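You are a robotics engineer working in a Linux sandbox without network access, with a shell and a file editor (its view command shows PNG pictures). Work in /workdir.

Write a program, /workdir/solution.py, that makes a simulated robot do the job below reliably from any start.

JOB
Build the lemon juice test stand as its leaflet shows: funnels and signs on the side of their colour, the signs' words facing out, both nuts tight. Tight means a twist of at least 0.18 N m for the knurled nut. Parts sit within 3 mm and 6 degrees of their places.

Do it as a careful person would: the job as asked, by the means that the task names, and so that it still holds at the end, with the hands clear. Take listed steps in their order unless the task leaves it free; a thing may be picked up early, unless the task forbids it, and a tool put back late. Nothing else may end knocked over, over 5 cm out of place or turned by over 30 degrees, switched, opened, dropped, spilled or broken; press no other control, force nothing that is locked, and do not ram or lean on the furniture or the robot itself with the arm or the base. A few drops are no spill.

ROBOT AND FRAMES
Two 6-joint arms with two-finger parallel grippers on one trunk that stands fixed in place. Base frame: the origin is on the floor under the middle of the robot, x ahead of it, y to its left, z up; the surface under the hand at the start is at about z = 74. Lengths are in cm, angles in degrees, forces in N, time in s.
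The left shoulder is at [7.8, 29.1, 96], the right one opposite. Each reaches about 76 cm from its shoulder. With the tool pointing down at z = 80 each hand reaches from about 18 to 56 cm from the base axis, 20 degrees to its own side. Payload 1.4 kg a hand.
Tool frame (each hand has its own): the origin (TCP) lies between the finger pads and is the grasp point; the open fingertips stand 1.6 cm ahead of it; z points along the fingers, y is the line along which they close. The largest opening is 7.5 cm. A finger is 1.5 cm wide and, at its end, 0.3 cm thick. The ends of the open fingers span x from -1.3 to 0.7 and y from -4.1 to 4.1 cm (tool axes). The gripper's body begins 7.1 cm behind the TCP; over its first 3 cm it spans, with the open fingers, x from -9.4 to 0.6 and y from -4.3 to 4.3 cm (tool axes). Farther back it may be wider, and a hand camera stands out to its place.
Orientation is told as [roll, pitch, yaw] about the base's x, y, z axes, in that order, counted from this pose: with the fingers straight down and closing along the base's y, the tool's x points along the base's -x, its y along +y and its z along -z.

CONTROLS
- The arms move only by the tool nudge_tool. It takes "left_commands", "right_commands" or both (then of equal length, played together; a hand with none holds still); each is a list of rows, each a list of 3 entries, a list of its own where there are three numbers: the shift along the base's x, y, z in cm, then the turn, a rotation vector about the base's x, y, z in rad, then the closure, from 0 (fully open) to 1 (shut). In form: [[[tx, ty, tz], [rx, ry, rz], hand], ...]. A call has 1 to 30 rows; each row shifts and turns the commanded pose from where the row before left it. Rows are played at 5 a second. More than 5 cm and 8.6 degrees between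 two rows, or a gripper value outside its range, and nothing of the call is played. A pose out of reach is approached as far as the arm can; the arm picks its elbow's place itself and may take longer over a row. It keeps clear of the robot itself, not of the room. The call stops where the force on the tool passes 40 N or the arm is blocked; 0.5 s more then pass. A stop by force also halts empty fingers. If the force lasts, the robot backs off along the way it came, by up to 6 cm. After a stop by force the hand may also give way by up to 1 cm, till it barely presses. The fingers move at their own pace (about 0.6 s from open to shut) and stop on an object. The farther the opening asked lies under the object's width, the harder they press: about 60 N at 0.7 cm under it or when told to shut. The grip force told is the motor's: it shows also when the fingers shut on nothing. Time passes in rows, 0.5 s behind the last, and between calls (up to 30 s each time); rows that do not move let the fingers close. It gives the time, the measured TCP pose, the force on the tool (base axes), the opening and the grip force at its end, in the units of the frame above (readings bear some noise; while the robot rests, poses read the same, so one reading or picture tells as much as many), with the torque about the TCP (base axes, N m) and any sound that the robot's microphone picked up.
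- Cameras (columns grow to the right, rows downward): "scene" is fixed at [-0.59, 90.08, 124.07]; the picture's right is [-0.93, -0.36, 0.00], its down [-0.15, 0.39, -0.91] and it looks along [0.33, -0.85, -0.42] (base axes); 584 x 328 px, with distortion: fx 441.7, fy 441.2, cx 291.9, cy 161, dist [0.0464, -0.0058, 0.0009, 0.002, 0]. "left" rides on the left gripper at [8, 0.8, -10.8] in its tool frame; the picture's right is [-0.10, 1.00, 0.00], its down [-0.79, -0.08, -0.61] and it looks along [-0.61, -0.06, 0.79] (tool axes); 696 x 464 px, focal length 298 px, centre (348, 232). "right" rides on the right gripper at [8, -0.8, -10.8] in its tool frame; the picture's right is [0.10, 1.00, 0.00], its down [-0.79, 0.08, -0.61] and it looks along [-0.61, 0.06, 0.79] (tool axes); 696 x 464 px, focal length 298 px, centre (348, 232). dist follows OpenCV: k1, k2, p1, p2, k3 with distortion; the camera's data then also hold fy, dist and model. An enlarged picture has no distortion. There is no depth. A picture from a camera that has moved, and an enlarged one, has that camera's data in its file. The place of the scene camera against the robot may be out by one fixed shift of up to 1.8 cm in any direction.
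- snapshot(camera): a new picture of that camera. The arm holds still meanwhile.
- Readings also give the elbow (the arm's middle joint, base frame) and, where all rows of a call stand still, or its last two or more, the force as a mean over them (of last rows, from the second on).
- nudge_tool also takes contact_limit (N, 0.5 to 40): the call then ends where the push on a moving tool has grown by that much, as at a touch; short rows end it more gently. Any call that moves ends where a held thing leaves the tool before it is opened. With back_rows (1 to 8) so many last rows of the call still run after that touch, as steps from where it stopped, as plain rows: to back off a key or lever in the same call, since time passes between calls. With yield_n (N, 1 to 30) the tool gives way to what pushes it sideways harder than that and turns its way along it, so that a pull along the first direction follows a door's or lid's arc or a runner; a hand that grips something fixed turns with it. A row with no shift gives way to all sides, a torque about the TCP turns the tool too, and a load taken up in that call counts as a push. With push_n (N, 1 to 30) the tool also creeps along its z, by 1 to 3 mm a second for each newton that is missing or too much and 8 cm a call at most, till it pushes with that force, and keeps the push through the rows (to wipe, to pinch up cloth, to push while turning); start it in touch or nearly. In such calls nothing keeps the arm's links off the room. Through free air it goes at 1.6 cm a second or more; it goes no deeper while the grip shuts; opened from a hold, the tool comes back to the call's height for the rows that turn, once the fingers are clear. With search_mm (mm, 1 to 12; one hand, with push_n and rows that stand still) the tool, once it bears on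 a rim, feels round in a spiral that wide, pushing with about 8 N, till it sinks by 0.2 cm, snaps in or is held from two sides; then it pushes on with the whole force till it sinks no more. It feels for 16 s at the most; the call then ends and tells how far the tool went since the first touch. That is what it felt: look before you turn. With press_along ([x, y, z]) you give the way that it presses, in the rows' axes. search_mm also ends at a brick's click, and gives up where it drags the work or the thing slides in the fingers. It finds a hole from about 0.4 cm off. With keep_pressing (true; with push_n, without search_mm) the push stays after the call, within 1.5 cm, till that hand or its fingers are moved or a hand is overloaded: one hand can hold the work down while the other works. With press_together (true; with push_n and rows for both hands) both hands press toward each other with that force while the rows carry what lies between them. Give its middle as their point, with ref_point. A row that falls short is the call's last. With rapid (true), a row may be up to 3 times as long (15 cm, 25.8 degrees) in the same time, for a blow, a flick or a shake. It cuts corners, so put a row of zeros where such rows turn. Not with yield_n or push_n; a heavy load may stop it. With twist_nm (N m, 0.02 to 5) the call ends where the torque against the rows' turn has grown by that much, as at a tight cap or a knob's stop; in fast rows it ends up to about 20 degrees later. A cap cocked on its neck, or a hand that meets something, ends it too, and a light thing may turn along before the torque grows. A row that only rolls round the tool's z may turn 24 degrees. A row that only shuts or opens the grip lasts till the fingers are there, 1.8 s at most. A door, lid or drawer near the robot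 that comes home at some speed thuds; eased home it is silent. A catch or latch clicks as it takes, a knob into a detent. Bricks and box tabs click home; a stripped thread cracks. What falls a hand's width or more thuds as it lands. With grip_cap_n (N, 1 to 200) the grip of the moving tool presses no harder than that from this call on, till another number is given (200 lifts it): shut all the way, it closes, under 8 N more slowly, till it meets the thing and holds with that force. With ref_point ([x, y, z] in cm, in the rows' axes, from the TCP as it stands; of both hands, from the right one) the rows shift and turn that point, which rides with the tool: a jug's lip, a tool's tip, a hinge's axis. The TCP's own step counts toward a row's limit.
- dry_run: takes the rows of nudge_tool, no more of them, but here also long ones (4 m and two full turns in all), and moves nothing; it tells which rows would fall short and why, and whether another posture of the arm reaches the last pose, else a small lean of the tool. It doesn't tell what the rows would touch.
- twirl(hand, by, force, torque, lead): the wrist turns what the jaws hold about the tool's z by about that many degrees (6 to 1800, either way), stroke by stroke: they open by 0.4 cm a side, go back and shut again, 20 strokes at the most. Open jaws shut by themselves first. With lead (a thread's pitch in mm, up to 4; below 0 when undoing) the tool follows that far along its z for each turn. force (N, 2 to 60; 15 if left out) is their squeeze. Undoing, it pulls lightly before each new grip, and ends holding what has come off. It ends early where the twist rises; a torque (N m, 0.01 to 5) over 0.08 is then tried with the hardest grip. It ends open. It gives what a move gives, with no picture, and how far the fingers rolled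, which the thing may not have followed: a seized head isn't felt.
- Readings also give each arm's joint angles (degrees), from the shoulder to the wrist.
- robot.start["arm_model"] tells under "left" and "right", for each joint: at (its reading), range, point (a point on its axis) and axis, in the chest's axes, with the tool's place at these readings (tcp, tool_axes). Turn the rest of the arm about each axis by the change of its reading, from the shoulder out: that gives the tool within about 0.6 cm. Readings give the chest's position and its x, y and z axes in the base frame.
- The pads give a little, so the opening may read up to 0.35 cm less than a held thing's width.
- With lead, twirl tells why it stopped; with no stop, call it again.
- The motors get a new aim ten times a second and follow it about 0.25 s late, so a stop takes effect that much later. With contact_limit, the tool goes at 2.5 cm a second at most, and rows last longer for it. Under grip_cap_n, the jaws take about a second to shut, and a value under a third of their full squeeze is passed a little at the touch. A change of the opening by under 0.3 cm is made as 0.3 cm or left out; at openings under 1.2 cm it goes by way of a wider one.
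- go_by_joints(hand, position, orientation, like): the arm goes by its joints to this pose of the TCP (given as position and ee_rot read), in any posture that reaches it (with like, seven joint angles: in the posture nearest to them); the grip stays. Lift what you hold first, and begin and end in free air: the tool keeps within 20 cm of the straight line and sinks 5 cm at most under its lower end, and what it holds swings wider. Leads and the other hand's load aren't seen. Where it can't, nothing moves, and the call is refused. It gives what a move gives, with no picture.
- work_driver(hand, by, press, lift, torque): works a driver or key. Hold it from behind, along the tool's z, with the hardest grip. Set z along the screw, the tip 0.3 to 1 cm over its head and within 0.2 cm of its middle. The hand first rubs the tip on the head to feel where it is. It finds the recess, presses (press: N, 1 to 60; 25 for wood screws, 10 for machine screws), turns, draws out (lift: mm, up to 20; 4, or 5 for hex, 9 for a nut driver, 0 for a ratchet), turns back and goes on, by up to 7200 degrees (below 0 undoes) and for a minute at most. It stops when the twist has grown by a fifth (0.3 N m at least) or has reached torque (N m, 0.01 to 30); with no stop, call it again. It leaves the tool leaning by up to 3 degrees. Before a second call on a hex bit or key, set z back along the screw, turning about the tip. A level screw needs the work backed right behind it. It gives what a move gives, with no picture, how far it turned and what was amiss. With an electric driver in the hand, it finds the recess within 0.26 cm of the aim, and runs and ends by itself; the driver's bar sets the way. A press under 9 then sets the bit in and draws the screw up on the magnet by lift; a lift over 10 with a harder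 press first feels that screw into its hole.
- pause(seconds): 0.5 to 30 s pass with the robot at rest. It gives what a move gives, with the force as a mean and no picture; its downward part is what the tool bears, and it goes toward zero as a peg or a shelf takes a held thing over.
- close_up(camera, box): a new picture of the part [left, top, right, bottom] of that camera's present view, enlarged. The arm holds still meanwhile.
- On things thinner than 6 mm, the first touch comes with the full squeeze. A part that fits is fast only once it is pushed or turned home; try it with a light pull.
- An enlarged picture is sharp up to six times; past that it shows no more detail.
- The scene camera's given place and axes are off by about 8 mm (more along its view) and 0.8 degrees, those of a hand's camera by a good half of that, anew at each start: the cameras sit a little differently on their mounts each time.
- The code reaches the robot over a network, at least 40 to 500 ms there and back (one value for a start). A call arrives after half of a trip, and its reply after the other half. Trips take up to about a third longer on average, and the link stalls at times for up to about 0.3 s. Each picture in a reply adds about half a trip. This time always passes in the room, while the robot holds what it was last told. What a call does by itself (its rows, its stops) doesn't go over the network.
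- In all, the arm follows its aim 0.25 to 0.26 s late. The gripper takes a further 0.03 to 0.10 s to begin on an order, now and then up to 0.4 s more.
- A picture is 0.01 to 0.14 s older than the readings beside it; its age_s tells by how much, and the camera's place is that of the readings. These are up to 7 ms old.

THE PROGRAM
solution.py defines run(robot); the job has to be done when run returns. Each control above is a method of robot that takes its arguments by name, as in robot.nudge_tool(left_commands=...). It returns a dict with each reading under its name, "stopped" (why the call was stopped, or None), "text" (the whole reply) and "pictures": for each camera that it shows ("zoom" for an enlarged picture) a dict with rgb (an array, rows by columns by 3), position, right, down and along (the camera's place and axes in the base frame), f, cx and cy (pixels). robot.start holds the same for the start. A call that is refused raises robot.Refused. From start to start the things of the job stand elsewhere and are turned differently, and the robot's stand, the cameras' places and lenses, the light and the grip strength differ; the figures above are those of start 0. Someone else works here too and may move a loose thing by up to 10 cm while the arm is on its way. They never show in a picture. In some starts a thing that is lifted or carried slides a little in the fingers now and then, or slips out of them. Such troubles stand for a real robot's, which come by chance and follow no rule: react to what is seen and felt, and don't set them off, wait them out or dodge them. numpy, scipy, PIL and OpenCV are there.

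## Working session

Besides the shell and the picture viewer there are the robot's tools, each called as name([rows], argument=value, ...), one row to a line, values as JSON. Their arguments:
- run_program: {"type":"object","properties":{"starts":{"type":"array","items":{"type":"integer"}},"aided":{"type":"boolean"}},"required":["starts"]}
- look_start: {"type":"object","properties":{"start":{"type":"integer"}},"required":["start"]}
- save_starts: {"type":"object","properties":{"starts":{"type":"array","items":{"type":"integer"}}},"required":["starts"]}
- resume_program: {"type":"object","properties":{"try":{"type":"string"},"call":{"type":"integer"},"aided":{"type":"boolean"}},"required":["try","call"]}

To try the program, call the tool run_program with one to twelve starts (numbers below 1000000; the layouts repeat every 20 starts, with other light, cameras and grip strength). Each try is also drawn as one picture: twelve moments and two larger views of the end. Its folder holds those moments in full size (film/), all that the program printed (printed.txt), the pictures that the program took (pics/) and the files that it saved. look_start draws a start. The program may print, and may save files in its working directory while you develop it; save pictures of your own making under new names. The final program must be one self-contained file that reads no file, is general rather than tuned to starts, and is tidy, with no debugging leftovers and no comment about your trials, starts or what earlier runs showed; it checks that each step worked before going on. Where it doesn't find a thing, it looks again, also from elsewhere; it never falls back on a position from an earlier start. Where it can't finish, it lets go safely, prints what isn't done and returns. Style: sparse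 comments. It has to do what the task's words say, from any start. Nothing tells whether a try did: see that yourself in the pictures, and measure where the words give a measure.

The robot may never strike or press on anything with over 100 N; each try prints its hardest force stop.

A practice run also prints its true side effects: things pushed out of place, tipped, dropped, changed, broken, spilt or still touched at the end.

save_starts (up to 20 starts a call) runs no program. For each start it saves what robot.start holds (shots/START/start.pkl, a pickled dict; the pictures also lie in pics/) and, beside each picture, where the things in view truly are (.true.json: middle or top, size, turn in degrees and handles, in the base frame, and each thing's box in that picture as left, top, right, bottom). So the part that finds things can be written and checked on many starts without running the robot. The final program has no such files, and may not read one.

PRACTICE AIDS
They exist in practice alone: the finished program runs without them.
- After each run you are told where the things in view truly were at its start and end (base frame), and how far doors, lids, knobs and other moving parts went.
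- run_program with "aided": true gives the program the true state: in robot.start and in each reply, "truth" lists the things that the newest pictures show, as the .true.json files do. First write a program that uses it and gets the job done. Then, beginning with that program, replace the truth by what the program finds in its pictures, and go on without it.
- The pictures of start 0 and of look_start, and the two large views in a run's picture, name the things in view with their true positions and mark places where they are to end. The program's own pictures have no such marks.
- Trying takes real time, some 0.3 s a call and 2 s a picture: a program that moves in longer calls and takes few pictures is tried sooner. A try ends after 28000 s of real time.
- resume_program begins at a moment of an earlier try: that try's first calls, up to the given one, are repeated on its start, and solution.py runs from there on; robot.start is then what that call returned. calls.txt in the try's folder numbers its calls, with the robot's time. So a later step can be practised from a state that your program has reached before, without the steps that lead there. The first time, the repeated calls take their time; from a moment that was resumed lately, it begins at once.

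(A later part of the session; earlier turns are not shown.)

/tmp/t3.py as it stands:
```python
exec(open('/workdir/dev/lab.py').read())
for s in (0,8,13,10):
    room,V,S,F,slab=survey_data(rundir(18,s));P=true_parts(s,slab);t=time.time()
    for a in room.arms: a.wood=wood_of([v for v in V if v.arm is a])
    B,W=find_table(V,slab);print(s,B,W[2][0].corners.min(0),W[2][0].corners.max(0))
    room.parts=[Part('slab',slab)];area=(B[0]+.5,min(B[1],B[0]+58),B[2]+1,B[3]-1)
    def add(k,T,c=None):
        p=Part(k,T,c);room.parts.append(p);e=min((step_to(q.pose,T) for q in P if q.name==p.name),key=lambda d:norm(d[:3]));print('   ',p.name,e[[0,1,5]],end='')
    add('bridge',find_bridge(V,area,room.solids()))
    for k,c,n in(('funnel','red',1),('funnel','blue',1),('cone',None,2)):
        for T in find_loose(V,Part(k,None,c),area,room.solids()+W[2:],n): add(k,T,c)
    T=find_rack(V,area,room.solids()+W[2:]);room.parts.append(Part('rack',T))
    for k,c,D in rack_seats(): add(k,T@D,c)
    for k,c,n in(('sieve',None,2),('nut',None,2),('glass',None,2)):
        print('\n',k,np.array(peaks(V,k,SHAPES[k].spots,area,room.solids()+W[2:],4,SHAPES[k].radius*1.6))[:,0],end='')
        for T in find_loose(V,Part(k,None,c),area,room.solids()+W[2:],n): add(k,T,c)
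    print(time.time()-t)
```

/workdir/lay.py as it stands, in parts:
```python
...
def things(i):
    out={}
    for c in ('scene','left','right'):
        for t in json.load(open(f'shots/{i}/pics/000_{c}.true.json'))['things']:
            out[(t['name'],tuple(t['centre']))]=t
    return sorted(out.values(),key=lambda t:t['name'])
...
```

```bash
cd /workdir && cat src/e_room.py src/f_calib.py
```

```text
# ---------------------------------------------------------------- keeping clear of things

PLATFORM = block((-30, 14.5), (-42, 42), (60, 91))
TIP_ALLOWANCE = 0.8
TRAVEL_GAP = 2.5


class Room:
    """What is known to stand where, and ways for an arm through it."""

    def __init__(self, robot):
        self.robot = robot
        self.arms = [Arm(robot, "left"), Arm(robot, "right")]
        self.parts = []
        self.fixtures = [(block((18, 100), (-70, 70), (60, 89)), np.eye(4))]

    def other(self, arm):
        return self.arms[arm is self.arms[0]]

    def solids(self, without=()):
        held = [arm.load[0] for arm in self.arms if arm.load]
        return [s for p in self.parts if p not in without and p not in held for s in p.solids()]

    @staticmethod
    def balls(arm, q, opening, load=None):
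        elbow, pitch, wrist, tool = (shift(*arm.errors[6:9]) @ T for T in chain(arm.side, q + arm.errors[:6]))
        hand = hand_balls(arm.side, opening)
        t = np.linspace(0, 1, 5)[:, None]
        links = elbow[:, None, :3, 3] * (1 - t) + pitch[:, None, :3, 3] * t
        centres = [apply(tool, hand[:, :3]), links, wrist[:, None, :3, 3]]
        radii = [hand[:, 3] - TIP_ALLOWANCE * hand[:, 4], np.full(6, 4.2)]
        if load:
            part, held = load
            centres.append(apply(tool @ held, part.shape.skin))
            radii.append(np.zeros(len(part.shape.skin)))
        return np.concatenate(centres, 1), np.concatenate(radii)

    def clearance(self, arm, q, opening, load=None, without=(), extra=(), partner=False):
        """For each posture the least gap to anything, counted up to 4 cm."""
        centres, radii = self.balls(arm, np.atleast_2d(q), opening, load)
        gap = np.minimum(centres[..., 2] - TABLE - radii, 4)
        radii = np.broadcast_to(radii, gap.shape)
        for solid, T in self.solids(without) + self.fixtures + [(PLATFORM, np.eye(4))] + list(extra):
            near = norm(centres - apply(T, solid.middle)) < solid.radius + radii + 4
            if near.any():
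                gap[near] = np.minimum(gap[near], solid.distance(apply(inv(T), centres[near])) - radii[near])
        gap = gap.min(1)
        if partner:
            mate = self.other(arm)
            there, sizes = self.balls(mate, mate.q[None], mate.opening, mate.load)
            apart = norm(centres[:, ::3, None] - there[0, ::2]) - radii[:, ::3, None] - sizes[::2]
            gap = np.minimum(gap, apart.min((1, 2)) - 3)
        return gap

    def lifted(self, arm, q, height):
        """The posture about so much higher, drawn back as far as reach demands."""
        T = arm.tool_at(q)
        back = np.radians(q[0])
        ways = arm.joints(shift(*-np.outer([np.cos(back), np.sin(back)], np.arange(0, 20, 2)), height) @ T)
        good = leeway(ways) > 1
        return ways[good.argmax()] if good.any() else None

    def route(self, arm, goal):
        def gaps(q):
            return self.clearance(arm, q, arm.opening, arm.load, partner=True)

        def detours():
            heights = (3, 6, 10, 15, 21)
            ups = [[[]] + [[q] for q in (self.lifted(arm, end, h) for h in heights) if q is not None]
                   for end in (arm.q, goal)]
            plain = [(a, b) for a in ups[0] for b in ups[1]]
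            yield sorted((a + b for a, b in plain), key=length)
            rng = np.random.default_rng(1)
            places = shift(*rng.uniform([24, -10, 94], [46, 42, 112], (400, 3)).T * [[1], [arm.side], [1]])
            vias = arm.joints(places @ pointing(rng.uniform(-60, 60, 400), rng.uniform(0, 45, 400)))
            vias = vias[leeway(vias) > 2]
            vias = vias[gaps(vias) > TRAVEL_GAP]
            picks = [plain[i] for i in rng.integers(len(plain), size=len(vias))]
            yield sorted((a + [via] + b for via, (a, b) in zip(vias, picks)), key=length)

        def length(vias):
            return np.abs(np.diff([arm.q, *vias, goal], axis=0)).max(1).sum()

        ends = gaps(np.array([arm.q, goal]))
        for group in detours():
            for vias in group:
                corners = np.array([arm.q, *vias, goal])
                q = np.vstack([np.linspace(a, b, int(np.abs(b - a).max() / 2) + 2) for a, b in zip(corners, corners[1:])])
                s = np.r_[0, np.cumsum(norm(np.diff(arm.tool_at(q)[:, :3, 3], axis=0)))]
                need = np.minimum(np.minimum(ends[0] + 0.2 * s, ends[1] + 0.2 * (s[-1] - s)), TRAVEL_GAP) - 0.3
                if (gaps(q[::4]) > need[::4]).all() and (gaps(q) > need).all():
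                    return corners[1:]
        raise Trouble("no free way for the arm")

    def travel(self, arm, goal):
        if np.abs(goal - arm.q).max() > 0.5:
            reply = arm.follow(self.route(arm, goal), 2.4 if arm.load else 3.0)
            if reply["stopped"]:
                raise Trouble(reply["stopped"])

    def park(self, arm):
        goal = arm.joints(shift(27, 37 * arm.side, 105) @ pointing(0, 5))
        if np.abs(goal - arm.q).max() > 4:
            self.travel(arm, goal)

    def look(self, arm, points=None):
        """A picture; with points, an enlarged one of the region they span."""
        hands = [s for a in self.arms for s in hand_solids(a.tool, a.width)]
        box = None
        if points is not None:
            seen = apply(inv(arm.tool @ arm.camera_mount()), points)
            uv = seen[:, :2] / np.maximum(seen[:, 2:], 1) * 298 + [348, 232]
            half = np.clip((np.ptp(uv, axis=0) / [1.5, 1]).max() / 2 + 12, 42, 232) * np.array([1.5, 1])
            middle = np.clip((uv.min(0) + uv.max(0)) / 2, half, [696, 464] - half)
            if half[1] < 200:
                box = [int(round(v)) for v in (*(middle - half), *(middle + half))]
        if box is None:
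            return View(self.robot.snapshot(camera=arm.name)["pictures"][arm.name], arm, hands)
        return View(self.robot.close_up(camera=arm.name, box=box)["pictures"]["zoom"], arm, hands)

    def viewpoints(self, arm, point, distances, count=1500, seed=0):
        """Free postures whose camera has the point in the clear upper part of its picture."""
        rng = np.random.default_rng(seed)
        bearing = np.degrees(np.arctan2(point[1] - 30 * arm.side, point[0] - 6))
        R = pointing(bearing + rng.uniform(-65, 65, count), rng.uniform(-8, 48, count))
        R = R @ turn(X, rng.uniform(-15, 15, count))
        ray = turn(Y, rng.uniform(-14, 14, count)) @ turn(X, rng.uniform(17, 25, count))
        seen = (R @ arm.camera_mount() @ ray @ shift(z=rng.uniform(*distances, count)))[:, :3, 3]
        q = arm.joints(shift(*(point - seen).T) @ R)
        q = q[(leeway(q) > 3) & (np.abs(q[:, 0]) < 65) & (q[:, 1] > -15)]
        return q[self.clearance(arm, q, arm.opening, arm.load) > TRAVEL_GAP] if len(q) else q


# ---------------------------------------------------------------- calibration on the slab

ERROR_SIZES = np.array([2.0] * 6 + [0.7] * 3 + [0.4] * 3 + [0.5] * 3)


def from_above(view, image, z, xs, ys):
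    """The image as it lies on the level z, rows along x, and where that is in plain view."""
    points = np.stack(np.broadcast_arrays(xs[:, None], ys[None, :], z), -1)
    uv = view.project(points)
    return sample(image, uv), view.inside(uv) & (apply(view.inverse, points)[..., 2] > 5)


def chroma(rgb):
    log = np.log(rgb.astype(np.float32) + 8)
    return np.stack([log[..., 0] - log[..., 1], log[..., 2] - log[..., 1], log[..., 1]], -1)


def slab_in(view):
    """The slab as one view shows it, found by its red and its blue ring."""
    cell = 0.3
    xs, ys = np.arange(22, 85, cell), np.arange(-35, 40, cell)
    tint, seen = from_above(view, chroma(view.smooth()), TABLE + SLAB_TOP, xs, ys)
    r = cell * np.hypot(*np.mgrid[-14:15, -14:15])
    band, around = np.abs(r - 2.4) < 0.4, (r < 1.4) | ((r > 3.3) & (r < 4))
    kernel = (band / band.sum() - around / around.sum()).astype(np.float32)
    peaks = []
    for strength in (tint[..., 0], tint[..., 1] - tint[..., 0]):
        score = cv2.filter2D(strength, -1, kernel) * ndimage.binary_erosion(seen, iterations=8)
        i, j = np.nonzero((score == ndimage.maximum_filter(score, 13)) & (score > 0.08))
        peaks.append([(score[a, b], np.array([xs[a], ys[b]])) for a, b in zip(i, j)])
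    pairs = [(min(s, t), red, blue) for (s, red), (t, blue) in itertools.product(*peaks)
             if abs(norm(red - blue) - 2 * RING_X) < 1.6]
    for _, red, blue in sorted(pairs, key=lambda pair: -pair[0])[:3]:
        yaw = np.degrees(np.arctan2(*(red - blue)[::-1]))
        guess = standing(*(red + blue) / 2, TABLE, yaw) @ shift(y=-ROW_Y)
        sight = guess[:3, 3] - view.eye
        spread = np.diag([0.25, 0.25, 0.25, 2.5, 2.5, 1.5])
        spread[:3, 2] = sight * 0.05
        fit = Fit(SHAPES["slab"], guess, spread, [view])
        if fit.match > 0.55 and fit.count > 170:
            return fit
    return None


def fingers_in(views):
    """The tool's pose in its camera, from the fingertips in the mean of several pictures."""
    first = views[0]
    arm = first.arm
    picture = dict(rgb=np.mean([v.rgb for v in views], 0), f=first.f, cx=first.centre[0] + 0.5, cy=first.centre[1] + 0.5)
    view = View(picture, arm, [])
    view.set_pose(arm.mount)
    shape = Shape([PALM], [finger_edges(FULL_OPENING)], None)
    fit = Fit(shape, np.eye(4), spread_in(arm.mount, np.eye(4), ERROR_SIZES[9:]), [view])
    return inv(arm.mount) @ fit.pose if fit.match > 0.5 else None


def calibrate(arms, sightings, fingers):
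    """Sets the arms' errors so that all sightings agree on one level slab, and returns its pose."""
    def slab_by(view, seen, errors):
        return view.arm.tool_at(view.posture, errors) @ view.arm.camera_mount(errors) @ seen

    def residuals(x):
        errors = dict(zip(arms, x[3:].reshape(2, 15)))
        slab = standing(x[0], x[1], TABLE, x[2])
        found = np.array([slab_by(view, seen, errors[view.arm]) for view, seen in sightings])
        out = [(step_to(slab, found) / [0.08, 0.08, 0.08, 0.3, 0.3, 0.15]).ravel()]
        for arm in arms:
            out.append(errors[arm] / ERROR_SIZES)
            if fingers.get(arm) is not None:
                tips = shift(z=1.0)
                out.append(step_to(tips, arm.camera_mount(errors[arm]) @ fingers[arm] @ tips) / [0.03, 0.03, 0.03, 1, 1.5, 0.3])
        return np.concatenate(out)

    first = slab_by(*sightings[0], sightings[0][0].arm.errors)
    x = np.r_[first[:2, 3], yaw_of(first), arms[0].errors, arms[1].errors]
    x = least_squares(residuals, least_squares(residuals, x).x, loss="soft_l1", f_scale=2).x
    for arm, errors in zip(arms, x[3:].reshape(2, 15)):
        arm.errors = errors
    return standing(x[0], x[1], TABLE, x[2])


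def telling_postures(room, arm, slab, count):
    """Views of the slab that tell most about the arm's errors, in a short order."""
    q = room.viewpoints(arm, apply(slab, [0, 0, SLAB_TOP]), (30, 56), 6000)
    cameras = arm.tool_at(q) @ arm.camera_mount()
    ends = apply(inv(cameras) @ slab, grid((-14.8, 14.8), (-6, 6), [SLAB_TOP]))
    uv = ends[..., :2] / ends[..., 2:]
    good = (np.abs(uv) < [1.05, 0.7]).all((1, 2)) & (uv[..., 1].max(1) < -0.05) & (uv[..., 1].min(1) > -0.68)
    good &= cameras[:, 2, 3] - TABLE > 0.5 * norm(cameras[:, :3, 3] - slab[:3, 3])
    q, seen = q[good], inv(cameras[good]) @ slab
    if not len(q):
        return []
    slopes = [step_to(slab, arm.tool_at(q, e) @ arm.camera_mount(e) @ seen) for e in arm.errors + np.diag(ERROR_SIZES) / 10]
    J = np.stack(slopes, -1) * 10 / np.array([0.08, 0.08, 0.08, 0.3, 0.3, 0.15])[:, None]
    gains, known, chosen = np.swapaxes(J, 1, 2) @ J, np.eye(15), []
    for _ in range(count):
        best = np.linalg.slogdet(known + gains)[1].argmax()
        known = known + gains[best]
        gains[np.abs(q - q[best]).max(1) < 12] = 0
        chosen.append(q[best])
    return sorted(chosen, key=lambda posture: posture[5])
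```

```bash
cd /workdir && cat src/g_find.py dev/rec.py dev/t3.py dev/lab.py
```

```text
# ---------------------------------------------------------------- finding things by colour

ANY = 9.0
# Ranges of log red/green, log blue/green and log green, each less that of the table's wood.
COLOURS = dict(
    table=((-0.05, 0.07), (-0.12, 0.07), (-ANY, ANY)),
    red=((0.35, ANY), (-0.15, ANY), (-ANY, ANY)),
    blue=((-ANY, -0.3), (0.45, ANY), (-ANY, ANY)),
    cone=((-ANY, -0.03), (-ANY, -0.4), (-ANY, ANY)),
    nut=((-0.12, 0.45), (-ANY, -0.14), (-ANY, ANY)),
    bridge=((0.03, 0.26), (0.02, 0.28), (-1.3, -0.15)),
    post=((0.08, 0.32), (-0.12, 0.24), (-ANY, -0.5)),
    sieve=((-0.27, -0.1), (0.2, 0.45), (-0.9, ANY)),
    slab=((-0.27, -0.1), (0.2, 0.45), (-0.9, ANY)),
    glass=((-0.24, -0.025), (0.05, 0.4), (-0.8, ANY)))
RACK_SIGNS, RACK_POSTS = (4.4, -3.15, 1.4), (3.6, 2.65, 0.4)


def likeness(tint, colour):
    low, high = np.array(COLOURS[colour], np.float32).T
    return np.clip(0.5 + (np.minimum(tint - low, high - tint) / np.float32([0.03, 0.04, 0.2])).min(-1), 0, 1)


def wood_of(views):
    points = grid(np.arange(36, 62, 1.5), np.arange(-42, 52, 1.5), [TABLE])
    tints = []
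    for view in views:
        uv = view.project(points)
        tints.append(chroma(sample(view.rgb, uv[view.inside(uv) & view.sees(points, view.hands, 0.5)])))
    return np.median(np.vstack(tints), 0)


def uncovered(view, solids):
    """1 where the picture shows none of the solids and none of the hands."""
    mask = np.ones(view.rgb.shape[:2], np.uint8)
    for solid, T in view.hands + solids:
        corners = apply(T, solid.corners)
        if apply(view.inverse, corners)[:, 2].max() > 1:
            cv2.fillConvexPoly(mask, cv2.convexHull(view.project(corners).round().astype(np.int32)), 0)
    mask[[0, -1]] = mask[:, [0, -1]] = 0
    return cv2.erode(mask, np.ones((5, 5))).astype(np.float32)


def votes(views, colour, points, solids):
    """How much of the views that have a point in sight see the colour there, and how many do."""
    total, seen = np.zeros(points.shape[:-1]), np.zeros(points.shape[:-1])
    for view in views:
        mask = uncovered(view, solids)
        like = likeness(chroma(view.smooth()) - view.arm.wood, colour)
        both = sample(np.dstack([like * mask, mask]), np.clip(view.project(points), -9, 999))
        total += both[..., 0]
        seen += both[..., 1]
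    return total / (seen + 0.3), seen


def colour_share(views, part, pose, solids):
    share, seen = votes(views, part.colour, apply(pose, part.shape.spots), solids)
    return (share * (seen + 0.3)).sum() / seen.sum() if seen.sum() >= 3 else np.nan


def peaks(views, colour, spots, area, solids, count, apart):
    """The likeliest places (score, x, y) in an area for a thing with these spots of colour."""
    xs, ys = np.arange(area[0], area[1], 0.5), np.arange(area[2], area[3], 0.5)
    cells = grid(xs, ys, [TABLE])
    share, seen = votes(views, colour, cells[:, None] + spots, solids)
    score = (share.mean(1) - 0.5 * share.std(1)) * (seen.mean(1) > 0.7)
    for solid, T in solids:
        score[solid.distance(apply(inv(T), cells + [0, 0, 1])) < 0.6] = 0
    score = ndimage.gaussian_filter(score.reshape(len(xs), len(ys)), 1).ravel()
    found = []
    for _ in range(count):
        near = norm(cells - cells[score.argmax()]) < apart
        top = np.maximum(score - 0.85 * score.max(), 0) * near + 1e-12
        found.append((score.max(), *(top @ cells[:, :2] / top.sum())))
        score[near] = 0
    return found


def best_views(views, shape, pose, solids, count):
    def worth(view):
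        points = apply(pose, shape.edges[::3, :3])
        seen = view.inside(view.project(points)) & view.sees(points, view.hands + solids)
        return seen.mean() ** 3 * view.scale(pose[:3, 3])
    return sorted(views, key=worth, reverse=True)[:count]


def tab_yaw(views, part, pose, solids):
    yaws = np.arange(0, 360, 3.0)
    tab = grid((-0.4, 0.4), (-5.0, -5.8), [4.9])
    share, _ = votes(views, part.colour, apply(standing(*pose[:3, 3], yaws), tab), solids)
    body, _ = votes(views, part.colour, apply(standing(*pose[:3, 3], yaws), tab * [4, 1, 1]), solids)
    return yaws[ndimage.gaussian_filter1d(share.mean(1) - 0.4 * body.mean(1), 1.5, mode="wrap").argmax()]


def find_bridge(views, area, solids):
    xs, ys = np.arange(area[0], area[1], 0.4), np.arange(area[2], area[3], 0.4)
    cells = grid(xs, ys, [TABLE + BRIDGE_TOP])
    share, _ = votes(views, "bridge", cells, solids)
    labels, count = ndimage.label(ndimage.binary_opening(share.reshape(len(xs), len(ys)) > 0.5, iterations=2))
    labels, _ = ndimage.label(ndimage.binary_dilation(labels, iterations=5))
    inside = labels.ravel() * (share > 0.5)
    if not count or np.bincount(inside)[1:].max() < 300:
        return None
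    points = cells[inside == np.bincount(inside)[1:].argmax() + 1, :2]
    middle, size, angle = cv2.minAreaRect(points.astype(np.float32))
    guess = standing(*middle, TABLE, angle + 90 * (size[1] > size[0]))
    fit = Fit(SHAPES["bridge"], guess, [0.5, 0.5, 0.05, 0, 0, 2], best_views(views, SHAPES["bridge"], guess, solids, 3), solids)
    return fit.pose if fit.match > 0.25 else None


def find_rack(views, area, solids):
    spots = grid([0], (-1.5, 0, 1.5), (3.0, 5.6))
    found = [peaks(views, colour, spots, area, solids, 3, 5) for colour in ("red", "blue")]
    best = None
    for red, blue in itertools.product(*found):
        between = np.subtract(blue[1:], red[1:])
        if min(red[0], blue[0]) > 0.15 and abs(norm(between) - 2 * RACK_SIGNS[0]) < 2.5:
            guess = standing(*np.add(red[1:], blue[1:]) / 2, TABLE, np.degrees(np.arctan2(*between[::-1])))
            guess = guess @ shift(y=-RACK_SIGNS[1])
            shape = loaded_rack()
            fit = Fit(shape, guess, [0.6, 0.8, 0.05, 0, 0, 5], best_views(views, shape, guess, solids, 4), solids)
            if fit.match > (best.match if best else 0.2):
                best = fit
    return best and best.pose


def rack_seats():
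    return [(kind, colour, shift(s * x, y, z))
            for kind, colours, (x, y, z) in (("sign", ("red", "blue"), RACK_SIGNS), ("post", (None, None), RACK_POSTS))
            for s, colour in zip((-1, 1), colours)]


def loaded_rack():
    rack = SHAPES["rack"]
    solids, edges = list(rack.solids), [rack.edges[::2]]
    for kind, _, T in rack_seats():
        solids += [Solid(apply(T, s.corners)) for s in SHAPES[kind].solids]
        edges.append(SHAPES[kind].edges + np.r_[T[:3, 3], 0, 0, 0])
    return Shape(solids, edges, None)


def find_table(views, slab):
    """The table's bounds (front, back, right, left), and solids for the walls and the leaflet."""
    xs, ys = np.arange(10, 115, 0.5), np.arange(-80, 85, 0.5)
    share, seen = votes(views, "table", grid(xs, ys, [TABLE]), [])
    share, seen = share.reshape(len(xs), len(ys)), seen.reshape(len(xs), len(ys))
    wood = ndimage.binary_opening(share > 0.45, iterations=2)
    rows, columns = xs[wood.sum(1) > 50], ys[wood.sum(0) > 30]
    bounds = rows.min(), rows.max(), columns.min(), columns.max()
    walls = [block((14, 130), (bounds[2] - 30, bounds[2]), (60, 170)), block((14, 130), (bounds[3], bounds[3] + 30), (60, 170))]
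    behind = xs > apply(slab, SHAPES["slab"].solids[0].corners)[:, 0].max() + 5
    paper, _ = votes(views, "slab", grid(xs, ys, [TABLE]), [])
    paper = (paper.reshape(share.shape) > 0.5) & behind[:, None] & (xs < bounds[1] - 6)[:, None]
    paper &= (ys > bounds[2] + 6) & (ys < bounds[3] - 6)
    labels, count = ndimage.label(ndimage.binary_opening(ndimage.binary_closing(paper, iterations=2), iterations=7))
    if count:
        i, j = np.nonzero(labels == np.bincount(labels.ravel())[1:].argmax() + 1)
        front = xs[i] < xs[i].min() + 13
        foot = cv2.convexHull(np.float32([xs[i], ys[j]]).T[front])[:, 0]
        walls.append(Solid([(x + dx, y, z) for x, y in foot for dx, z in ((-0.5, 72), (7, 106), (14, 72))]))
    return bounds, [(wall, np.eye(4)) for wall in walls]


def find_loose(views, part, area, solids, count=1):
    """Poses at which upright parts like this one stand on the table."""
    shape, poses = part.shape, []
    for score, x, y in peaks(views, part.colour, shape.spots, area, solids, count + 2, 1.6 * shape.radius):
        guess = standing(x, y)
        if part.kind == "funnel":
            guess = standing(x, y, TABLE, tab_yaw(views, part, guess, solids))
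        spread = [0.35, 0.35, 0.03, 0, 0, 4 * (part.kind == "funnel")]
        fit = Fit(shape, guess, spread, best_views(views, shape, guess, solids, 3), solids)
        if score > 0.35:
            poses.append((score + fit.match, fit.pose))
    return [pose for _, pose in sorted(poses, key=lambda found: -found[0])[:count]]


import pickle, time, base64, zlib, traceback
np.set_printoptions(precision=2, suppress=True, linewidth=200)
_say=None
def say(*a):
    print(*a,file=open('say.txt','a'))
class Rec:
    def __init__(s,robot):
        s._r=robot;s.start=robot.start;s.Refused=robot.Refused;s.log=[('start',{},s.strip(robot.start))];s.t=0
    def strip(s,r):
        r=dict(r)
        if 'pictures' in r: r['pictures']={k:{a:b for a,b in p.items() if a!='rgb'} for k,p in r['pictures'].items()}
        return r
    def __getattr__(s,name):
        if name.startswith('__'): raise AttributeError(name)
        def f(**kw):
            r=getattr(s._r,name)(**kw);s.log.append((name,kw,s.strip(r)));s.t=r.get('time_s',s.t);s.last=r
            if r.get('stopped'): say('   STOP',len(s.log)-1,r['stopped'])
            for l in r.get('text','').split('\n'):
                if 'sound' in l or 'heard' in l: say('   SOUND',len(s.log)-1,l)
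            return r
        return f
    def save(s): pickle.dump(s.log,open('log.pkl','wb'))
def run(robot):
    r=Rec(robot);views=[]
    try:
        room=Room(r);arms=room.arms
        for x,y,z,t in((25,27,107,0),(33,25,109,25)):
            send({a:a.with_lead(a.timed([a.joints(shift(x,y*a.side,z)@pointing(0,t))],3)) for a in arms})
            views+=[room.look(a) for a in arms]
        S=[]
        for v in views:
            f=slab_in(v)
            if f: S.append((v,v.inverse@f.pose));say(v.arm.name,f.match,f.count,f.pose[:3,3],yaw_of(f.pose))
        slab=calibrate(arms,S,{});say(slab[:3,3],yaw_of(slab))
        room.fixtures.append((block((slab[0,3]+4,120),(-70,70),(60,108)),np.eye(4)))
        for a in arms:
            room.park(room.other(a))
            for q in telling_postures(room,a,slab,7):
                room.travel(a,q);v=room.look(a);views.append(v);f=slab_in(v)
                if f: S.append((v,v.inverse@f.pose));say(a.name,q,round(f.match,2),f.count,f.pose[:3,3],yaw_of(f.pose))
                else: say(a.name,q,'none')
        F={a:fingers_in([v for v in views if v.arm is a]) for a in arms}
        slab=calibrate(arms,S,F);say(slab[:3,3],yaw_of(slab))
        for a in arms: say(a.errors,F[a] is not None)
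        room.park(arms[1]);X0=slab[0,3]
        for dx,y,z,hd,t in((-24,18,100,0,0),(-24,40,100,0,0),(-14,38,102,0,14)):
            send({a:a.with_lead(a.timed([a.joints(shift(min(max(X0+dx,25),42),y*a.side,z)@pointing(hd*a.side,t))],3)) for a in arms})
            views+=[room.look(a) for a in arms]
    finally:
        r.save();pickle.dump([dict(rgb=v.rgb,f=v.f,cx=v.centre[0]+.5,cy=v.centre[1]+.5,arm=v.arm.name,posture=v.posture) for v in views],open('views.pkl','wb'))
import sys,glob,os,pickle,time
sys.path.insert(0,'/workdir')
for _f in sorted(glob.glob('/workdir/src/*.py')): exec(compile(open(_f).read(),_f,'exec'))
from mont import mont
from lay import things
np.set_printoptions(precision=2,suppress=True,linewidth=200)
class Fake: pass
def rundir(n,s=None): return glob.glob(f'/workdir/runs/{int(n):03d}_start{"*" if s is None else s}')[0]
def survey_data(d,cal=True):
    r=Fake();r.start=pickle.load(open(d+'/log.pkl','rb'))[0][2];room=Room(r);A={a.name:a for a in room.arms};V=[]
    for p in pickle.load(open(d+'/views.pkl','rb')):
        a=A[p['arm']];a.q=a.command=p['posture'];V.append(View(p,a,[]))
    def repose():
        for v in V: T=v.arm.tool_at(v.posture);v.set_pose(T@v.arm.camera_mount());v.hands=hand_solids(T,7.5)
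    repose()
    if os.path.exists(d+'/cal.pkl'): S,F=pickle.load(open(d+'/cal.pkl','rb'))
    else:
        S=[(i,v.inverse@f.pose) for i,v in enumerate(V[:18]) for f in [slab_in(v)] if f];F={a.name:fingers_in([v for v in V if v.arm is a]) for a in room.arms}
        pickle.dump((S,F),open(d+'/cal.pkl','wb'))
    S=[(V[i],T) for i,T in S];F={A[k]:f for k,f in F.items()}
    slab=calibrate(room.arms,S,F);repose()
    return room,V,S,F,slab
def overlay(view,shape,T,E=None,size=420,pad=15,col=(0,255,0)):
    if E is None:
        eye=apply(inv(T),view.eye);E=shape.outline(eye)
        for s in shape.solids: E=E[~s.hides(eye,E[:,:3],-.04)]
    u=view.project(apply(T,E[:,:3]));lo=u.min(0)-pad;hi=u.max(0)+pad;k=min(size*1.5/(hi-lo)[0],size/(hi-lo)[1]);c=(lo+hi)/2
    o=np.array([size*.75,size/2])-c*k
    im=cv2.warpAffine((255*(view.rgb[:,:,::-1]/255.)**.75).astype(np.uint8),np.array([[k,0,o[0]],[0,k,o[1]]]),(int(size*1.5),size),flags=cv2.INTER_CUBIC)
    for p in u*k+o: cv2.circle(im,(int(p[0]*16),int(p[1]*16)),14,col,-1,cv2.LINE_AA,4)
    return im
KIND={'marble slab':'slab','funnel bridge':'bridge','square post':'post','test glass':'glass','knurled nut':'nut','pip sieve':'sieve','reamer cone':'cone','post holder':'rack'}
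def true_parts(i,slab=None,T=None):
    out=[]
    for t in (T or things(i%20)):
        n=t['name'];k=KIND.get(n) or n.split()[1];P=standing(t['centre'][0],t['centre'][1],t['foot_top_z'][0],t['yaw'])
        if k=='funnel': P=P@shift(y=.95)
        out.append(Part(k,P,None if n in KIND else n.split()[0]))
    if slab is not None:
        D=slab@inv([p for p in out if p.kind=='slab'][0].pose)
        for p in out: p.pose=D@p.pose
    return out
```

View /workdir/start0/pics/000_scene.png

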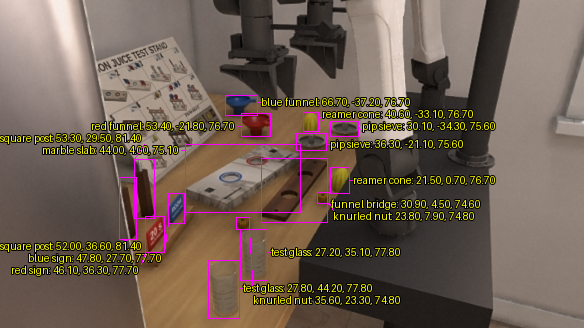

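```bash
cd /workdir && cat lay.py; cat /tmp/t3.py; ls runs; ls runs/018_start0 runs/004_start0/pics | head -100; python3 -c "
from lay import things
for t in things(0): print(t)
"
```

```text
import json,pickle,numpy as np,cv2
def things(i):
    out={}
    for c in ('scene','left','right'):
        for t in json.load(open(f'shots/{i}/pics/000_{c}.true.json'))['things']:
            out[(t['name'],tuple(t['centre']))]=t
    return sorted(out.values(),key=lambda t:t['name'])
if __name__=='__main__':
  ims=[]
  for i in range(20):
    d=pickle.load(open(f'shots/{i}/start.pkl','rb'))
    T=things(i)
    print(i,len(T),d['left_position'],d['left_ee_rot'],d['right_position'],d['right_ee_rot'],T[0]['foot_top_z'][0])
    S=3.5
    im=np.full((280,420,3),255,np.uint8)
    P=lambda x,y:(int(210-y*S),int(280-x*S))
    for t in T:
        c=t['centre'];s=t['size'];a=np.radians(t['yaw'])
        R=np.array([[np.cos(a),-np.sin(a)],[np.sin(a),np.cos(a)]])
        pts=np.array([P(*(np.array(c[:2])+R@np.array([u*s[0]/2,v*s[1]/2]))) for u,v in((1,1),(1,-1),(-1,-1),(-1,1))])
        n=t['name']
        col=(0,0,255) if 'red' in n else (255,0,0) if 'blue' in n else (0,200,200) if 'cone' in n else (0,140,200) if 'nut' in n else (0,160,0) if 'glass' in n else (0,0,0)
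        cv2.polylines(im,[pts],True,col,1)
        cv2.line(im,P(*c[:2]),P(*(np.array(c[:2])+R@np.array([s[0]/2,0]))),col,1)
    for y in(30,-30): cv2.circle(im,P(6,y),4,(0,0,0),-1); cv2.circle(im,P(6,y),int(50*S),(200,200,200),1)
    cv2.putText(im,str(i),(5,20),0,0.7,(0,0,0),2)
    ims.append(im)
  cv2.imwrite('v/lay.png',np.vstack([np.hstack(ims[r*4:r*4+4]) for r in range(5)]))
exec(open('/workdir/dev/lab.py').read())
for s in (0,8,13,10):
    room,V,S,F,slab=survey_data(rundir(18,s));P=true_parts(s,slab);t=time.time()
    for a in room.arms: a.wood=wood_of([v for v in V if v.arm is a])
    B,W=find_table(V,slab);print(s,B,W[2][0].corners.min(0),W[2][0].corners.max(0))
    room.parts=[Part('slab',slab)];area=(B[0]+.5,min(B[1],B[0]+58),B[2]+1,B[3]-1)
    def add(k,T,c=None):
        p=Part(k,T,c);room.parts.append(p);e=min((step_to(q.pose,T) for q in P if q.name==p.name),key=lambda d:norm(d[:3]));print('   ',p.name,e[[0,1,5]],end='')
    add('bridge',find_bridge(V,area,room.solids()))
    for k,c,n in(('funnel','red',1),('funnel','blue',1),('cone',None,2)):
        for T in find_loose(V,Part(k,None,c),area,room.solids()+W[2:],n): add(k,T,c)
    T=find_rack(V,area,room.solids()+W[2:]);room.parts.append(Part('rack',T))
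    for k,c,D in rack_seats(): add(k,T@D,c)
    for k,c,n in(('sieve',None,2),('nut',None,2),('glass',None,2)):
        print('\n',k,np.array(peaks(V,k,SHAPES[k].spots,area,room.solids()+W[2:],4,SHAPES[k].radius*1.6))[:,0],end='')
        for T in find_loose(V,Part(k,None,c),area,room.solids()+W[2:],n): add(k,T,c)
    print(time.time()-t)
002_start1
003_start11
004_start0
005_start0
005_start14
006_start0
007_start0
008_start0
009_start0
010_start0
011_start0
012_start0
013_start0
014_start0
015_start0
016_start5
017_start0
017_start13
018_start0
018_start10
018_start13
018_start8
runs/004_start0/pics:
000_left.json
000_left.png
000_right.json
000_right.png
000_scene.json
000_scene.png
008_right.json
008_right.png
009_zoom.json
009_zoom.png
011_right.json
011_right.png
013_zoom.json
013_zoom.png
015_right.json
015_right.png
016_zoom.json
016_zoom.png
019_right.json
019_right.png
020_zoom.json
020_zoom.png
022_right.json
022_right.png
023_zoom.json
023_zoom.png
026_right.json
026_right.png
027_zoom.json
027_zoom.png
029_right.json
029_right.png
030_zoom.json
030_zoom.png
034_left.json
034_left.png
035_zoom.json
035_zoom.png
038_left.json
038_left.png
039_zoom.json
039_zoom.png
041_left.json
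041_left.png
042_zoom.json
042_zoom.png
045_left.json
045_left.png
046_zoom.json
046_zoom.png
048_left.json
048_left.png
049_zoom.json
049_zoom.png
052_left.json
052_left.png
053_zoom.json
053_zoom.png
055_left.json
055_left.png
056_zoom.json
056_zoom.png

runs/018_start0:
cal.pkl
calls.txt
film
film.png
log.pkl
pics
printed.txt
say.txt
solution.py
views.pkl
{'name': 'blue funnel', 'centre': [66.7, -37.2, 76.7], 'size': [8.5, 10.4, 5.4], 'yaw': -74.0, 'tilt': 0, 'foot_top_z': [74.0, 79.4], 'box': [135, 288, 170, 324]}
{'name': 'blue sign', 'centre': [47.8, 27.7, 77.7], 'size': [5.6, 0.4, 4.6], 'yaw': -79.0, 'tilt': 0, 'foot_top_z': [75.4, 80.0], 'box': [537, 273, 587, 293]}
{'name': 'funnel bridge', 'centre': [30.9, 4.5, 74.6], 'size': [28.4, 5.6, 1.2], 'yaw': -90.0, 'tilt': 0, 'foot_top_z': [74.0, 75.2], 'box': [337, 104, 573, 187]}
{'name': 'knurled nut', 'centre': [35.6, 23.3, 74.8], 'size': [2.6, 2.6, 1.6], 'yaw': -103.0, 'tilt': 0, 'foot_top_z': [74.0, 75.6], 'box': [559, 192, 584, 212]}
{'name': 'knurled nut', 'centre': [23.8, 7.9, 74.8], 'size': [2.6, 2.6, 1.6], 'yaw': 1.0, 'tilt': 0, 'foot_top_z': [74.0, 75.6], 'box': [492, 79, 520, 106]}
{'name': 'marble slab', 'centre': [44.0, 4.0, 75.1], 'size': [29.6, 12.0, 2.2], 'yaw': -101.0, 'tilt': 0, 'foot_top_z': [74.0, 76.2], 'box': [312, 161, 529, 271]}
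{'name': 'pip sieve', 'centre': [36.3, -21.1, 75.6], 'size': [8.6, 8.6, 3.2], 'yaw': 177.0, 'tilt': 0, 'foot_top_z': [74.0, 77.2], 'box': [213, 123, 281, 187]}
{'name': 'pip sieve', 'centre': [30.1, -34.3, 75.6], 'size': [8.6, 8.6, 3.2], 'yaw': -23.0, 'tilt': 0, 'foot_top_z': [74.0, 77.2], 'box': [85, 44, 168, 127]}
{'name': 'reamer cone', 'centre': [21.5, 0.7, 76.7], 'size': [4.8, 4.8, 5.4], 'yaw': 163.0, 'tilt': 0, 'foot_top_z': [74.0, 79.4], 'box': [426, 30, 478, 85]}
{'name': 'reamer cone', 'centre': [40.6, -33.1, 76.7], 'size': [4.8, 4.8, 5.4], 'yaw': -130.0, 'tilt': 0, 'foot_top_z': [74.0, 79.4], 'box': [135, 153, 183, 195]}
{'name': 'red funnel', 'centre': [53.4, -21.8, 76.7], 'size': [8.5, 10.4, 5.4], 'yaw': -118.0, 'tilt': 0, 'foot_top_z': [74.0, 79.4]}
{'name': 'red sign', 'centre': [46.1, 36.3, 77.7], 'size': [5.6, 0.4, 4.6], 'yaw': -79.0, 'tilt': 0, 'foot_top_z': [75.4, 80.0], 'box': [594, 273, 649, 293]}
{'name': 'square post', 'centre': [52.0, 36.6, 81.4], 'size': [1.8, 1.8, 14.0], 'yaw': -79.0, 'tilt': 0, 'foot_top_z': [74.4, 88.4], 'box': [583, 295, 642, 366]}
{'name': 'square post', 'centre': [53.3, 29.5, 81.4], 'size': [1.8, 1.8, 14.0], 'yaw': -79.0, 'tilt': 0, 'foot_top_z': [74.4, 88.4], 'box': [542, 295, 591, 366]}
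{'name': 'test glass', 'centre': [27.8, 44.2, 77.8], 'size': [4.4, 4.4, 7.6], 'yaw': -43.0, 'tilt': 0, 'foot_top_z': [74.0, 81.6]}
{'name': 'test glass', 'centre': [27.2, 35.1, 77.8], 'size': [4.4, 4.4, 7.6], 'yaw': 159.0, 'tilt': 0, 'foot_top_z': [74.0, 81.6], 'box': [677, 147, 696, 178]}
```

```bash
cd /workdir && ls v | head -80; python3 -c "
from lay import things
import numpy as np
for i in range(20):
    T=things(i)
    s=' '.join(f\"{t['name'].split()[-1][:3]}{'' if t['name'].split()[0] not in ('red','blue') else t['name'][0].upper()}({t['centre'][0]:.0f},{t['centre'][1]:.0f}\"+(f\",{t['yaw']:.0f})\" if t['name'].split()[-1] in ('slab','bridge','funnel','sign') else ')') for t in T if t['name']!='square post')
    print(i,s)
"
```

```text
a.png
lay.png
sc0.png
sc1.png
0 funB(67,-37,-74) sigB(48,28,-79) bri(31,4,-90) nut(36,23) nut(24,8) sla(44,4,-101) sie(36,-21) sie(30,-34) con(22,1) con(41,-33) funR(53,-22,-118) sigR(46,36,-79) gla(28,44) gla(27,35)
1 funB(56,-44,89) sigB(42,19,-102) bri(28,-7,-89) nut(55,7) nut(33,13) sla(44,-4,-87) sie(39,-25) sie(41,-39) con(25,-31) con(29,-43) funR(51,-26,85) sigR(44,28,-102) gla(56,-1) gla(49,37)
2 funB(63,-27,7) sigB(44,31,-84) bri(33,9,-101) nut(23,15) nut(31,27) sla(48,9,-94) sie(40,-14) sie(40,-30) con(30,-20) con(26,-28) funR(52,-13,-93) sigR(43,40,-84) gla(23,22) gla(59,51)
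3 funB(63,-39,-70) sigB(59,23,-74) bri(39,-14,-91) nut(46,27) nut(37,35) sla(58,-3,-76) sie(48,-28) sie(49,-47) con(39,-35) con(36,-44) funR(60,-25,-87) sigR(56,32,-74) gla(36,6) gla(43,16)
4 funB(61,-40,150) sigB(51,29,-88) bri(35,8,-79) nut(39,32) nut(23,-2) sla(50,0,-88) sie(36,-16) sie(41,-35) con(25,-12) con(26,-30) funR(49,-22,-84) sigR(50,38,-88) gla(40,39) gla(28,39)
5 funB(70,-43,81) sigB(63,24,-90) bri(42,1,-96) nut(45,23) nut(34,12) sla(58,-1,-77) sie(42,-45) sie(49,-26) con(39,-30) con(54,-50) funR(62,-24,-83) sigR(63,33,-90) gla(39,28) gla(51,36)
6 funB(52,-40,-171) sigB(48,18,-103) bri(33,-5,-99) nut(38,17) nut(28,18) sla(47,-5,-95) sie(34,-29) sie(28,-48) con(22,-10) con(40,-41) funR(52,-27,-93) sigR(50,26,-103) gla(24,7) gla(32,27)
7 funB(75,-34,-168) sigB(54,25,-94) bri(36,2,-91) nut(43,43) nut(27,12) sla(55,3,-75) sie(40,-20) sie(51,-34) con(26,-27) con(37,-44) funR(56,-22,173) sigR(54,33,-94) gla(32,22) gla(42,34)
8 funB(61,-30,-100) sigB(57,35,-71) bri(34,-13,-86) nut(45,48) nut(36,31) sla(52,8,99) sie(49,-16) sie(48,-29) con(54,-40) con(72,-27) funR(62,-16,-93) sigR(54,43,-71) gla(36,24) gla(76,31)
9 funB(60,-38,129) sigB(50,30,-90) bri(39,6,-97) nut(39,29) nut(28,12) sla(55,8,-81) sie(41,-17) sie(41,-29) con(29,-10) con(30,-20) funR(57,-14,-80) sigR(50,38,-90) gla(39,44) gla(32,25)
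10 funB(65,-23,-64) sigB(47,35,-93) bri(38,13,94) nut(29,27) nut(52,51) sla(55,13,-96) sie(51,-21) sie(40,-32) con(30,-13) con(38,-20) funR(59,-10,106) sigR(48,44,-93) gla(49,60) gla(66,41)
11 funB(71,-46,121) sigB(56,26,-93) bri(41,0,-95) nut(41,18) nut(39,35) sla(58,-1,80) sie(50,-24) sie(46,-47) con(32,-15) con(38,-30) funR(65,-31,86) sigR(56,34,-93) gla(30,-7) gla(76,28)
12 funB(72,-44,67) sigB(50,18,-79) bri(40,-6,-90) nut(41,13) nut(38,19) sla(53,-4,-82) sie(50,-40) sie(37,-43) con(32,-9) con(37,-25) funR(65,-30,-109) sigR(48,27,-79) gla(68,38) gla(50,38)
13 funB(69,-36,107) sigB(60,25,-93) bri(48,8,-77) nut(53,28) nut(43,43) sla(64,3,94) sie(53,-25) sie(53,-43) con(46,-13) con(35,-5) funR(68,-22,124) sigR(60,34,-93) gla(43,30) gla(52,35)
14 funB(61,-40,179) sigB(45,23,-99) bri(30,-4,-90) nut(30,23) nut(44,44) sla(42,-2,-91) sie(34,-26) sie(33,-47) con(54,-6) con(23,-10) funR(51,-27,89) sigR(46,32,-99) gla(26,15) gla(29,35)
15 funB(65,-44,-26) sigB(58,24,-98) bri(39,-3,-91) nut(45,-7) nut(31,-6) sla(59,-2,-90) sie(47,-26) sie(45,-40) con(36,-29) con(35,-39) funR(63,-27,96) sigR(59,33,-98) gla(41,31) gla(52,28)
16 funB(57,-28,72) sigB(45,33,-91) bri(32,11,-88) nut(29,52) nut(56,40) sla(49,12,-87) sie(35,-16) sie(35,-30) con(23,4) con(24,-19) funR(51,-12,-99) sigR(45,42,-91) gla(22,18) gla(38,38)
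17 funB(57,-37,-97) sigB(47,22,-94) bri(33,-1,76) nut(41,17) nut(64,39) sla(52,-2,-95) sie(40,-26) sie(41,-44) con(30,-21) con(55,-48) funR(56,-24,-106) sigR(48,31,-94) gla(58,42) gla(31,31)
18 funB(65,-40,-104) sigB(46,25,-93) bri(33,4,-97) nut(30,43) nut(34,33) sla(48,2,-91) sie(38,-22) sie(41,-41) con(46,-32) con(28,-16) funR(52,-19,-89) sigR(47,34,-93) gla(28,23) gla(39,23)
19 funB(65,-34,176) sigB(53,34,-111) bri(43,8,-91) nut(35,4) nut(34,34) sla(55,8,-85) sie(49,-16) sie(49,-32) con(38,-34) con(36,-11) funR(62,-16,-90) sigR(56,42,-111) gla(73,42) gla(43,43)
```

View /workdir/v/lay.png

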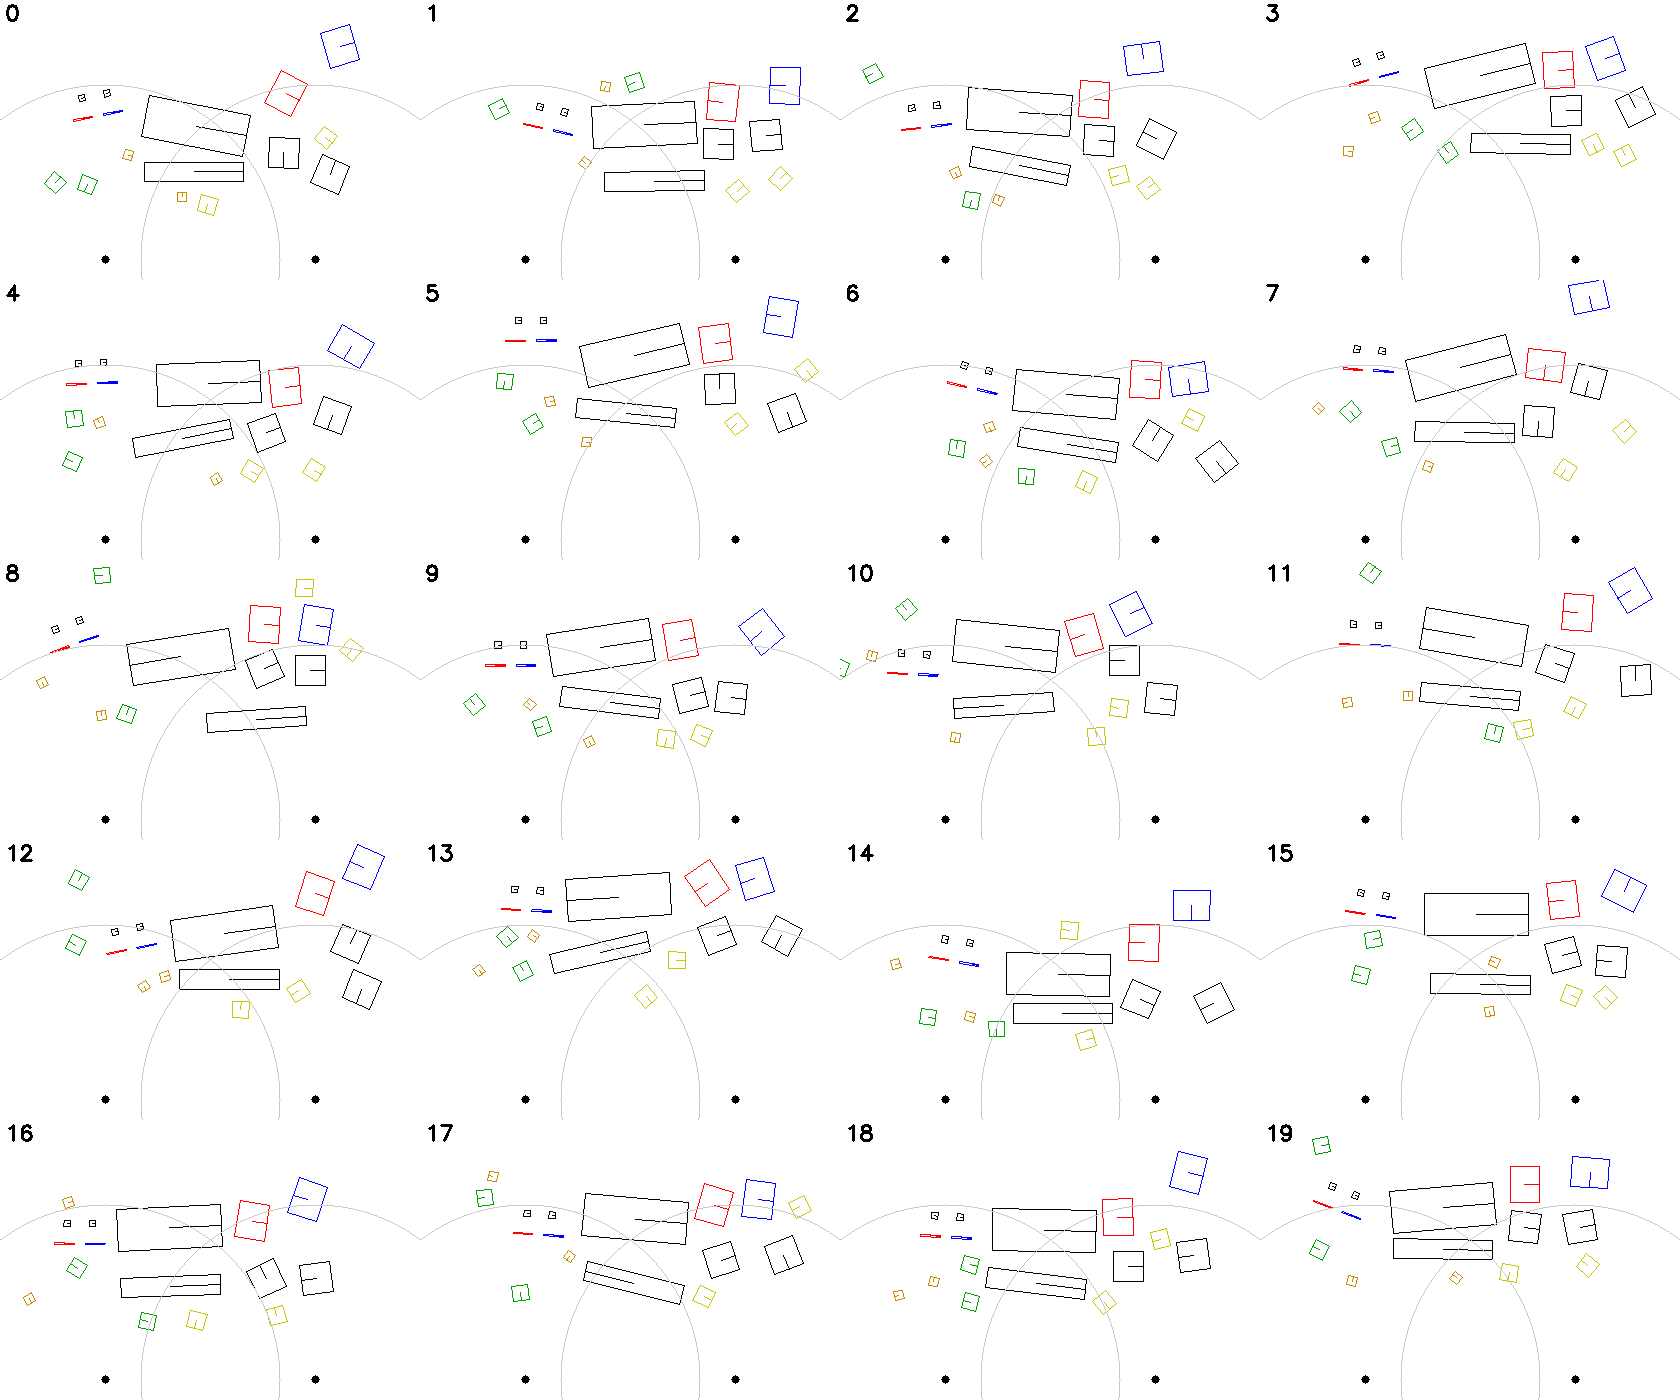

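```bash
cd /workdir && ls runs/002_start1/pics runs/003_start11/pics | head -60; cat runs/002_start1/calls.txt | head -30
```

```text
runs/002_start1/pics:
000_left.json
000_left.png
000_right.json
000_right.png
000_scene.json
000_scene.png

runs/003_start11/pics:
000_left.json
000_left.png
000_right.json
000_right.png
000_scene.json
000_scene.png
001_zoom.json
001_zoom.png
002_zoom.json
002_zoom.png
003_zoom.json
003_zoom.png
004_zoom.json
004_zoom.png
005_zoom.json
005_zoom.png
006_zoom.json
006_zoom.png
007_zoom.json
007_zoom.png
008_zoom.json
008_zoom.pngcat: runs/002_start1/calls.txt: No such file or directory
```

```bash
cd /workdir && python3 mont.py v/a.png 3 620 runs/003_start11/pics/00[1-8]_zoom.png; cat mont.py
```

```text
import sys,cv2,numpy as np,glob
def mont(files,out,cols=3,w=620):
    ims=[]
    for f in files:
        im=cv2.imread(f) if isinstance(f,str) else f
        h=int(w*464/696);s=min(w/im.shape[1],h/im.shape[0]);im=cv2.resize(im,None,fx=s,fy=s,interpolation=cv2.INTER_AREA if s<1 else cv2.INTER_CUBIC)
        c=np.zeros((h,w,3),np.uint8);c[:im.shape[0],:im.shape[1]]=im[:h,:w]
        if isinstance(f,str): cv2.putText(c,f.split('/')[-1][:-4],(4,16),0,0.55,(0,255,0),1)
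        ims.append(c)
    while len(ims)%cols: ims.append(np.zeros_like(ims[0]))
    cv2.imwrite(out,np.vstack([np.hstack(ims[i:i+cols]) for i in range(0,len(ims),cols)]))
if __name__=='__main__':
    mont(sys.argv[4:],sys.argv[1],int(sys.argv[2]),int(sys.argv[3]))
```

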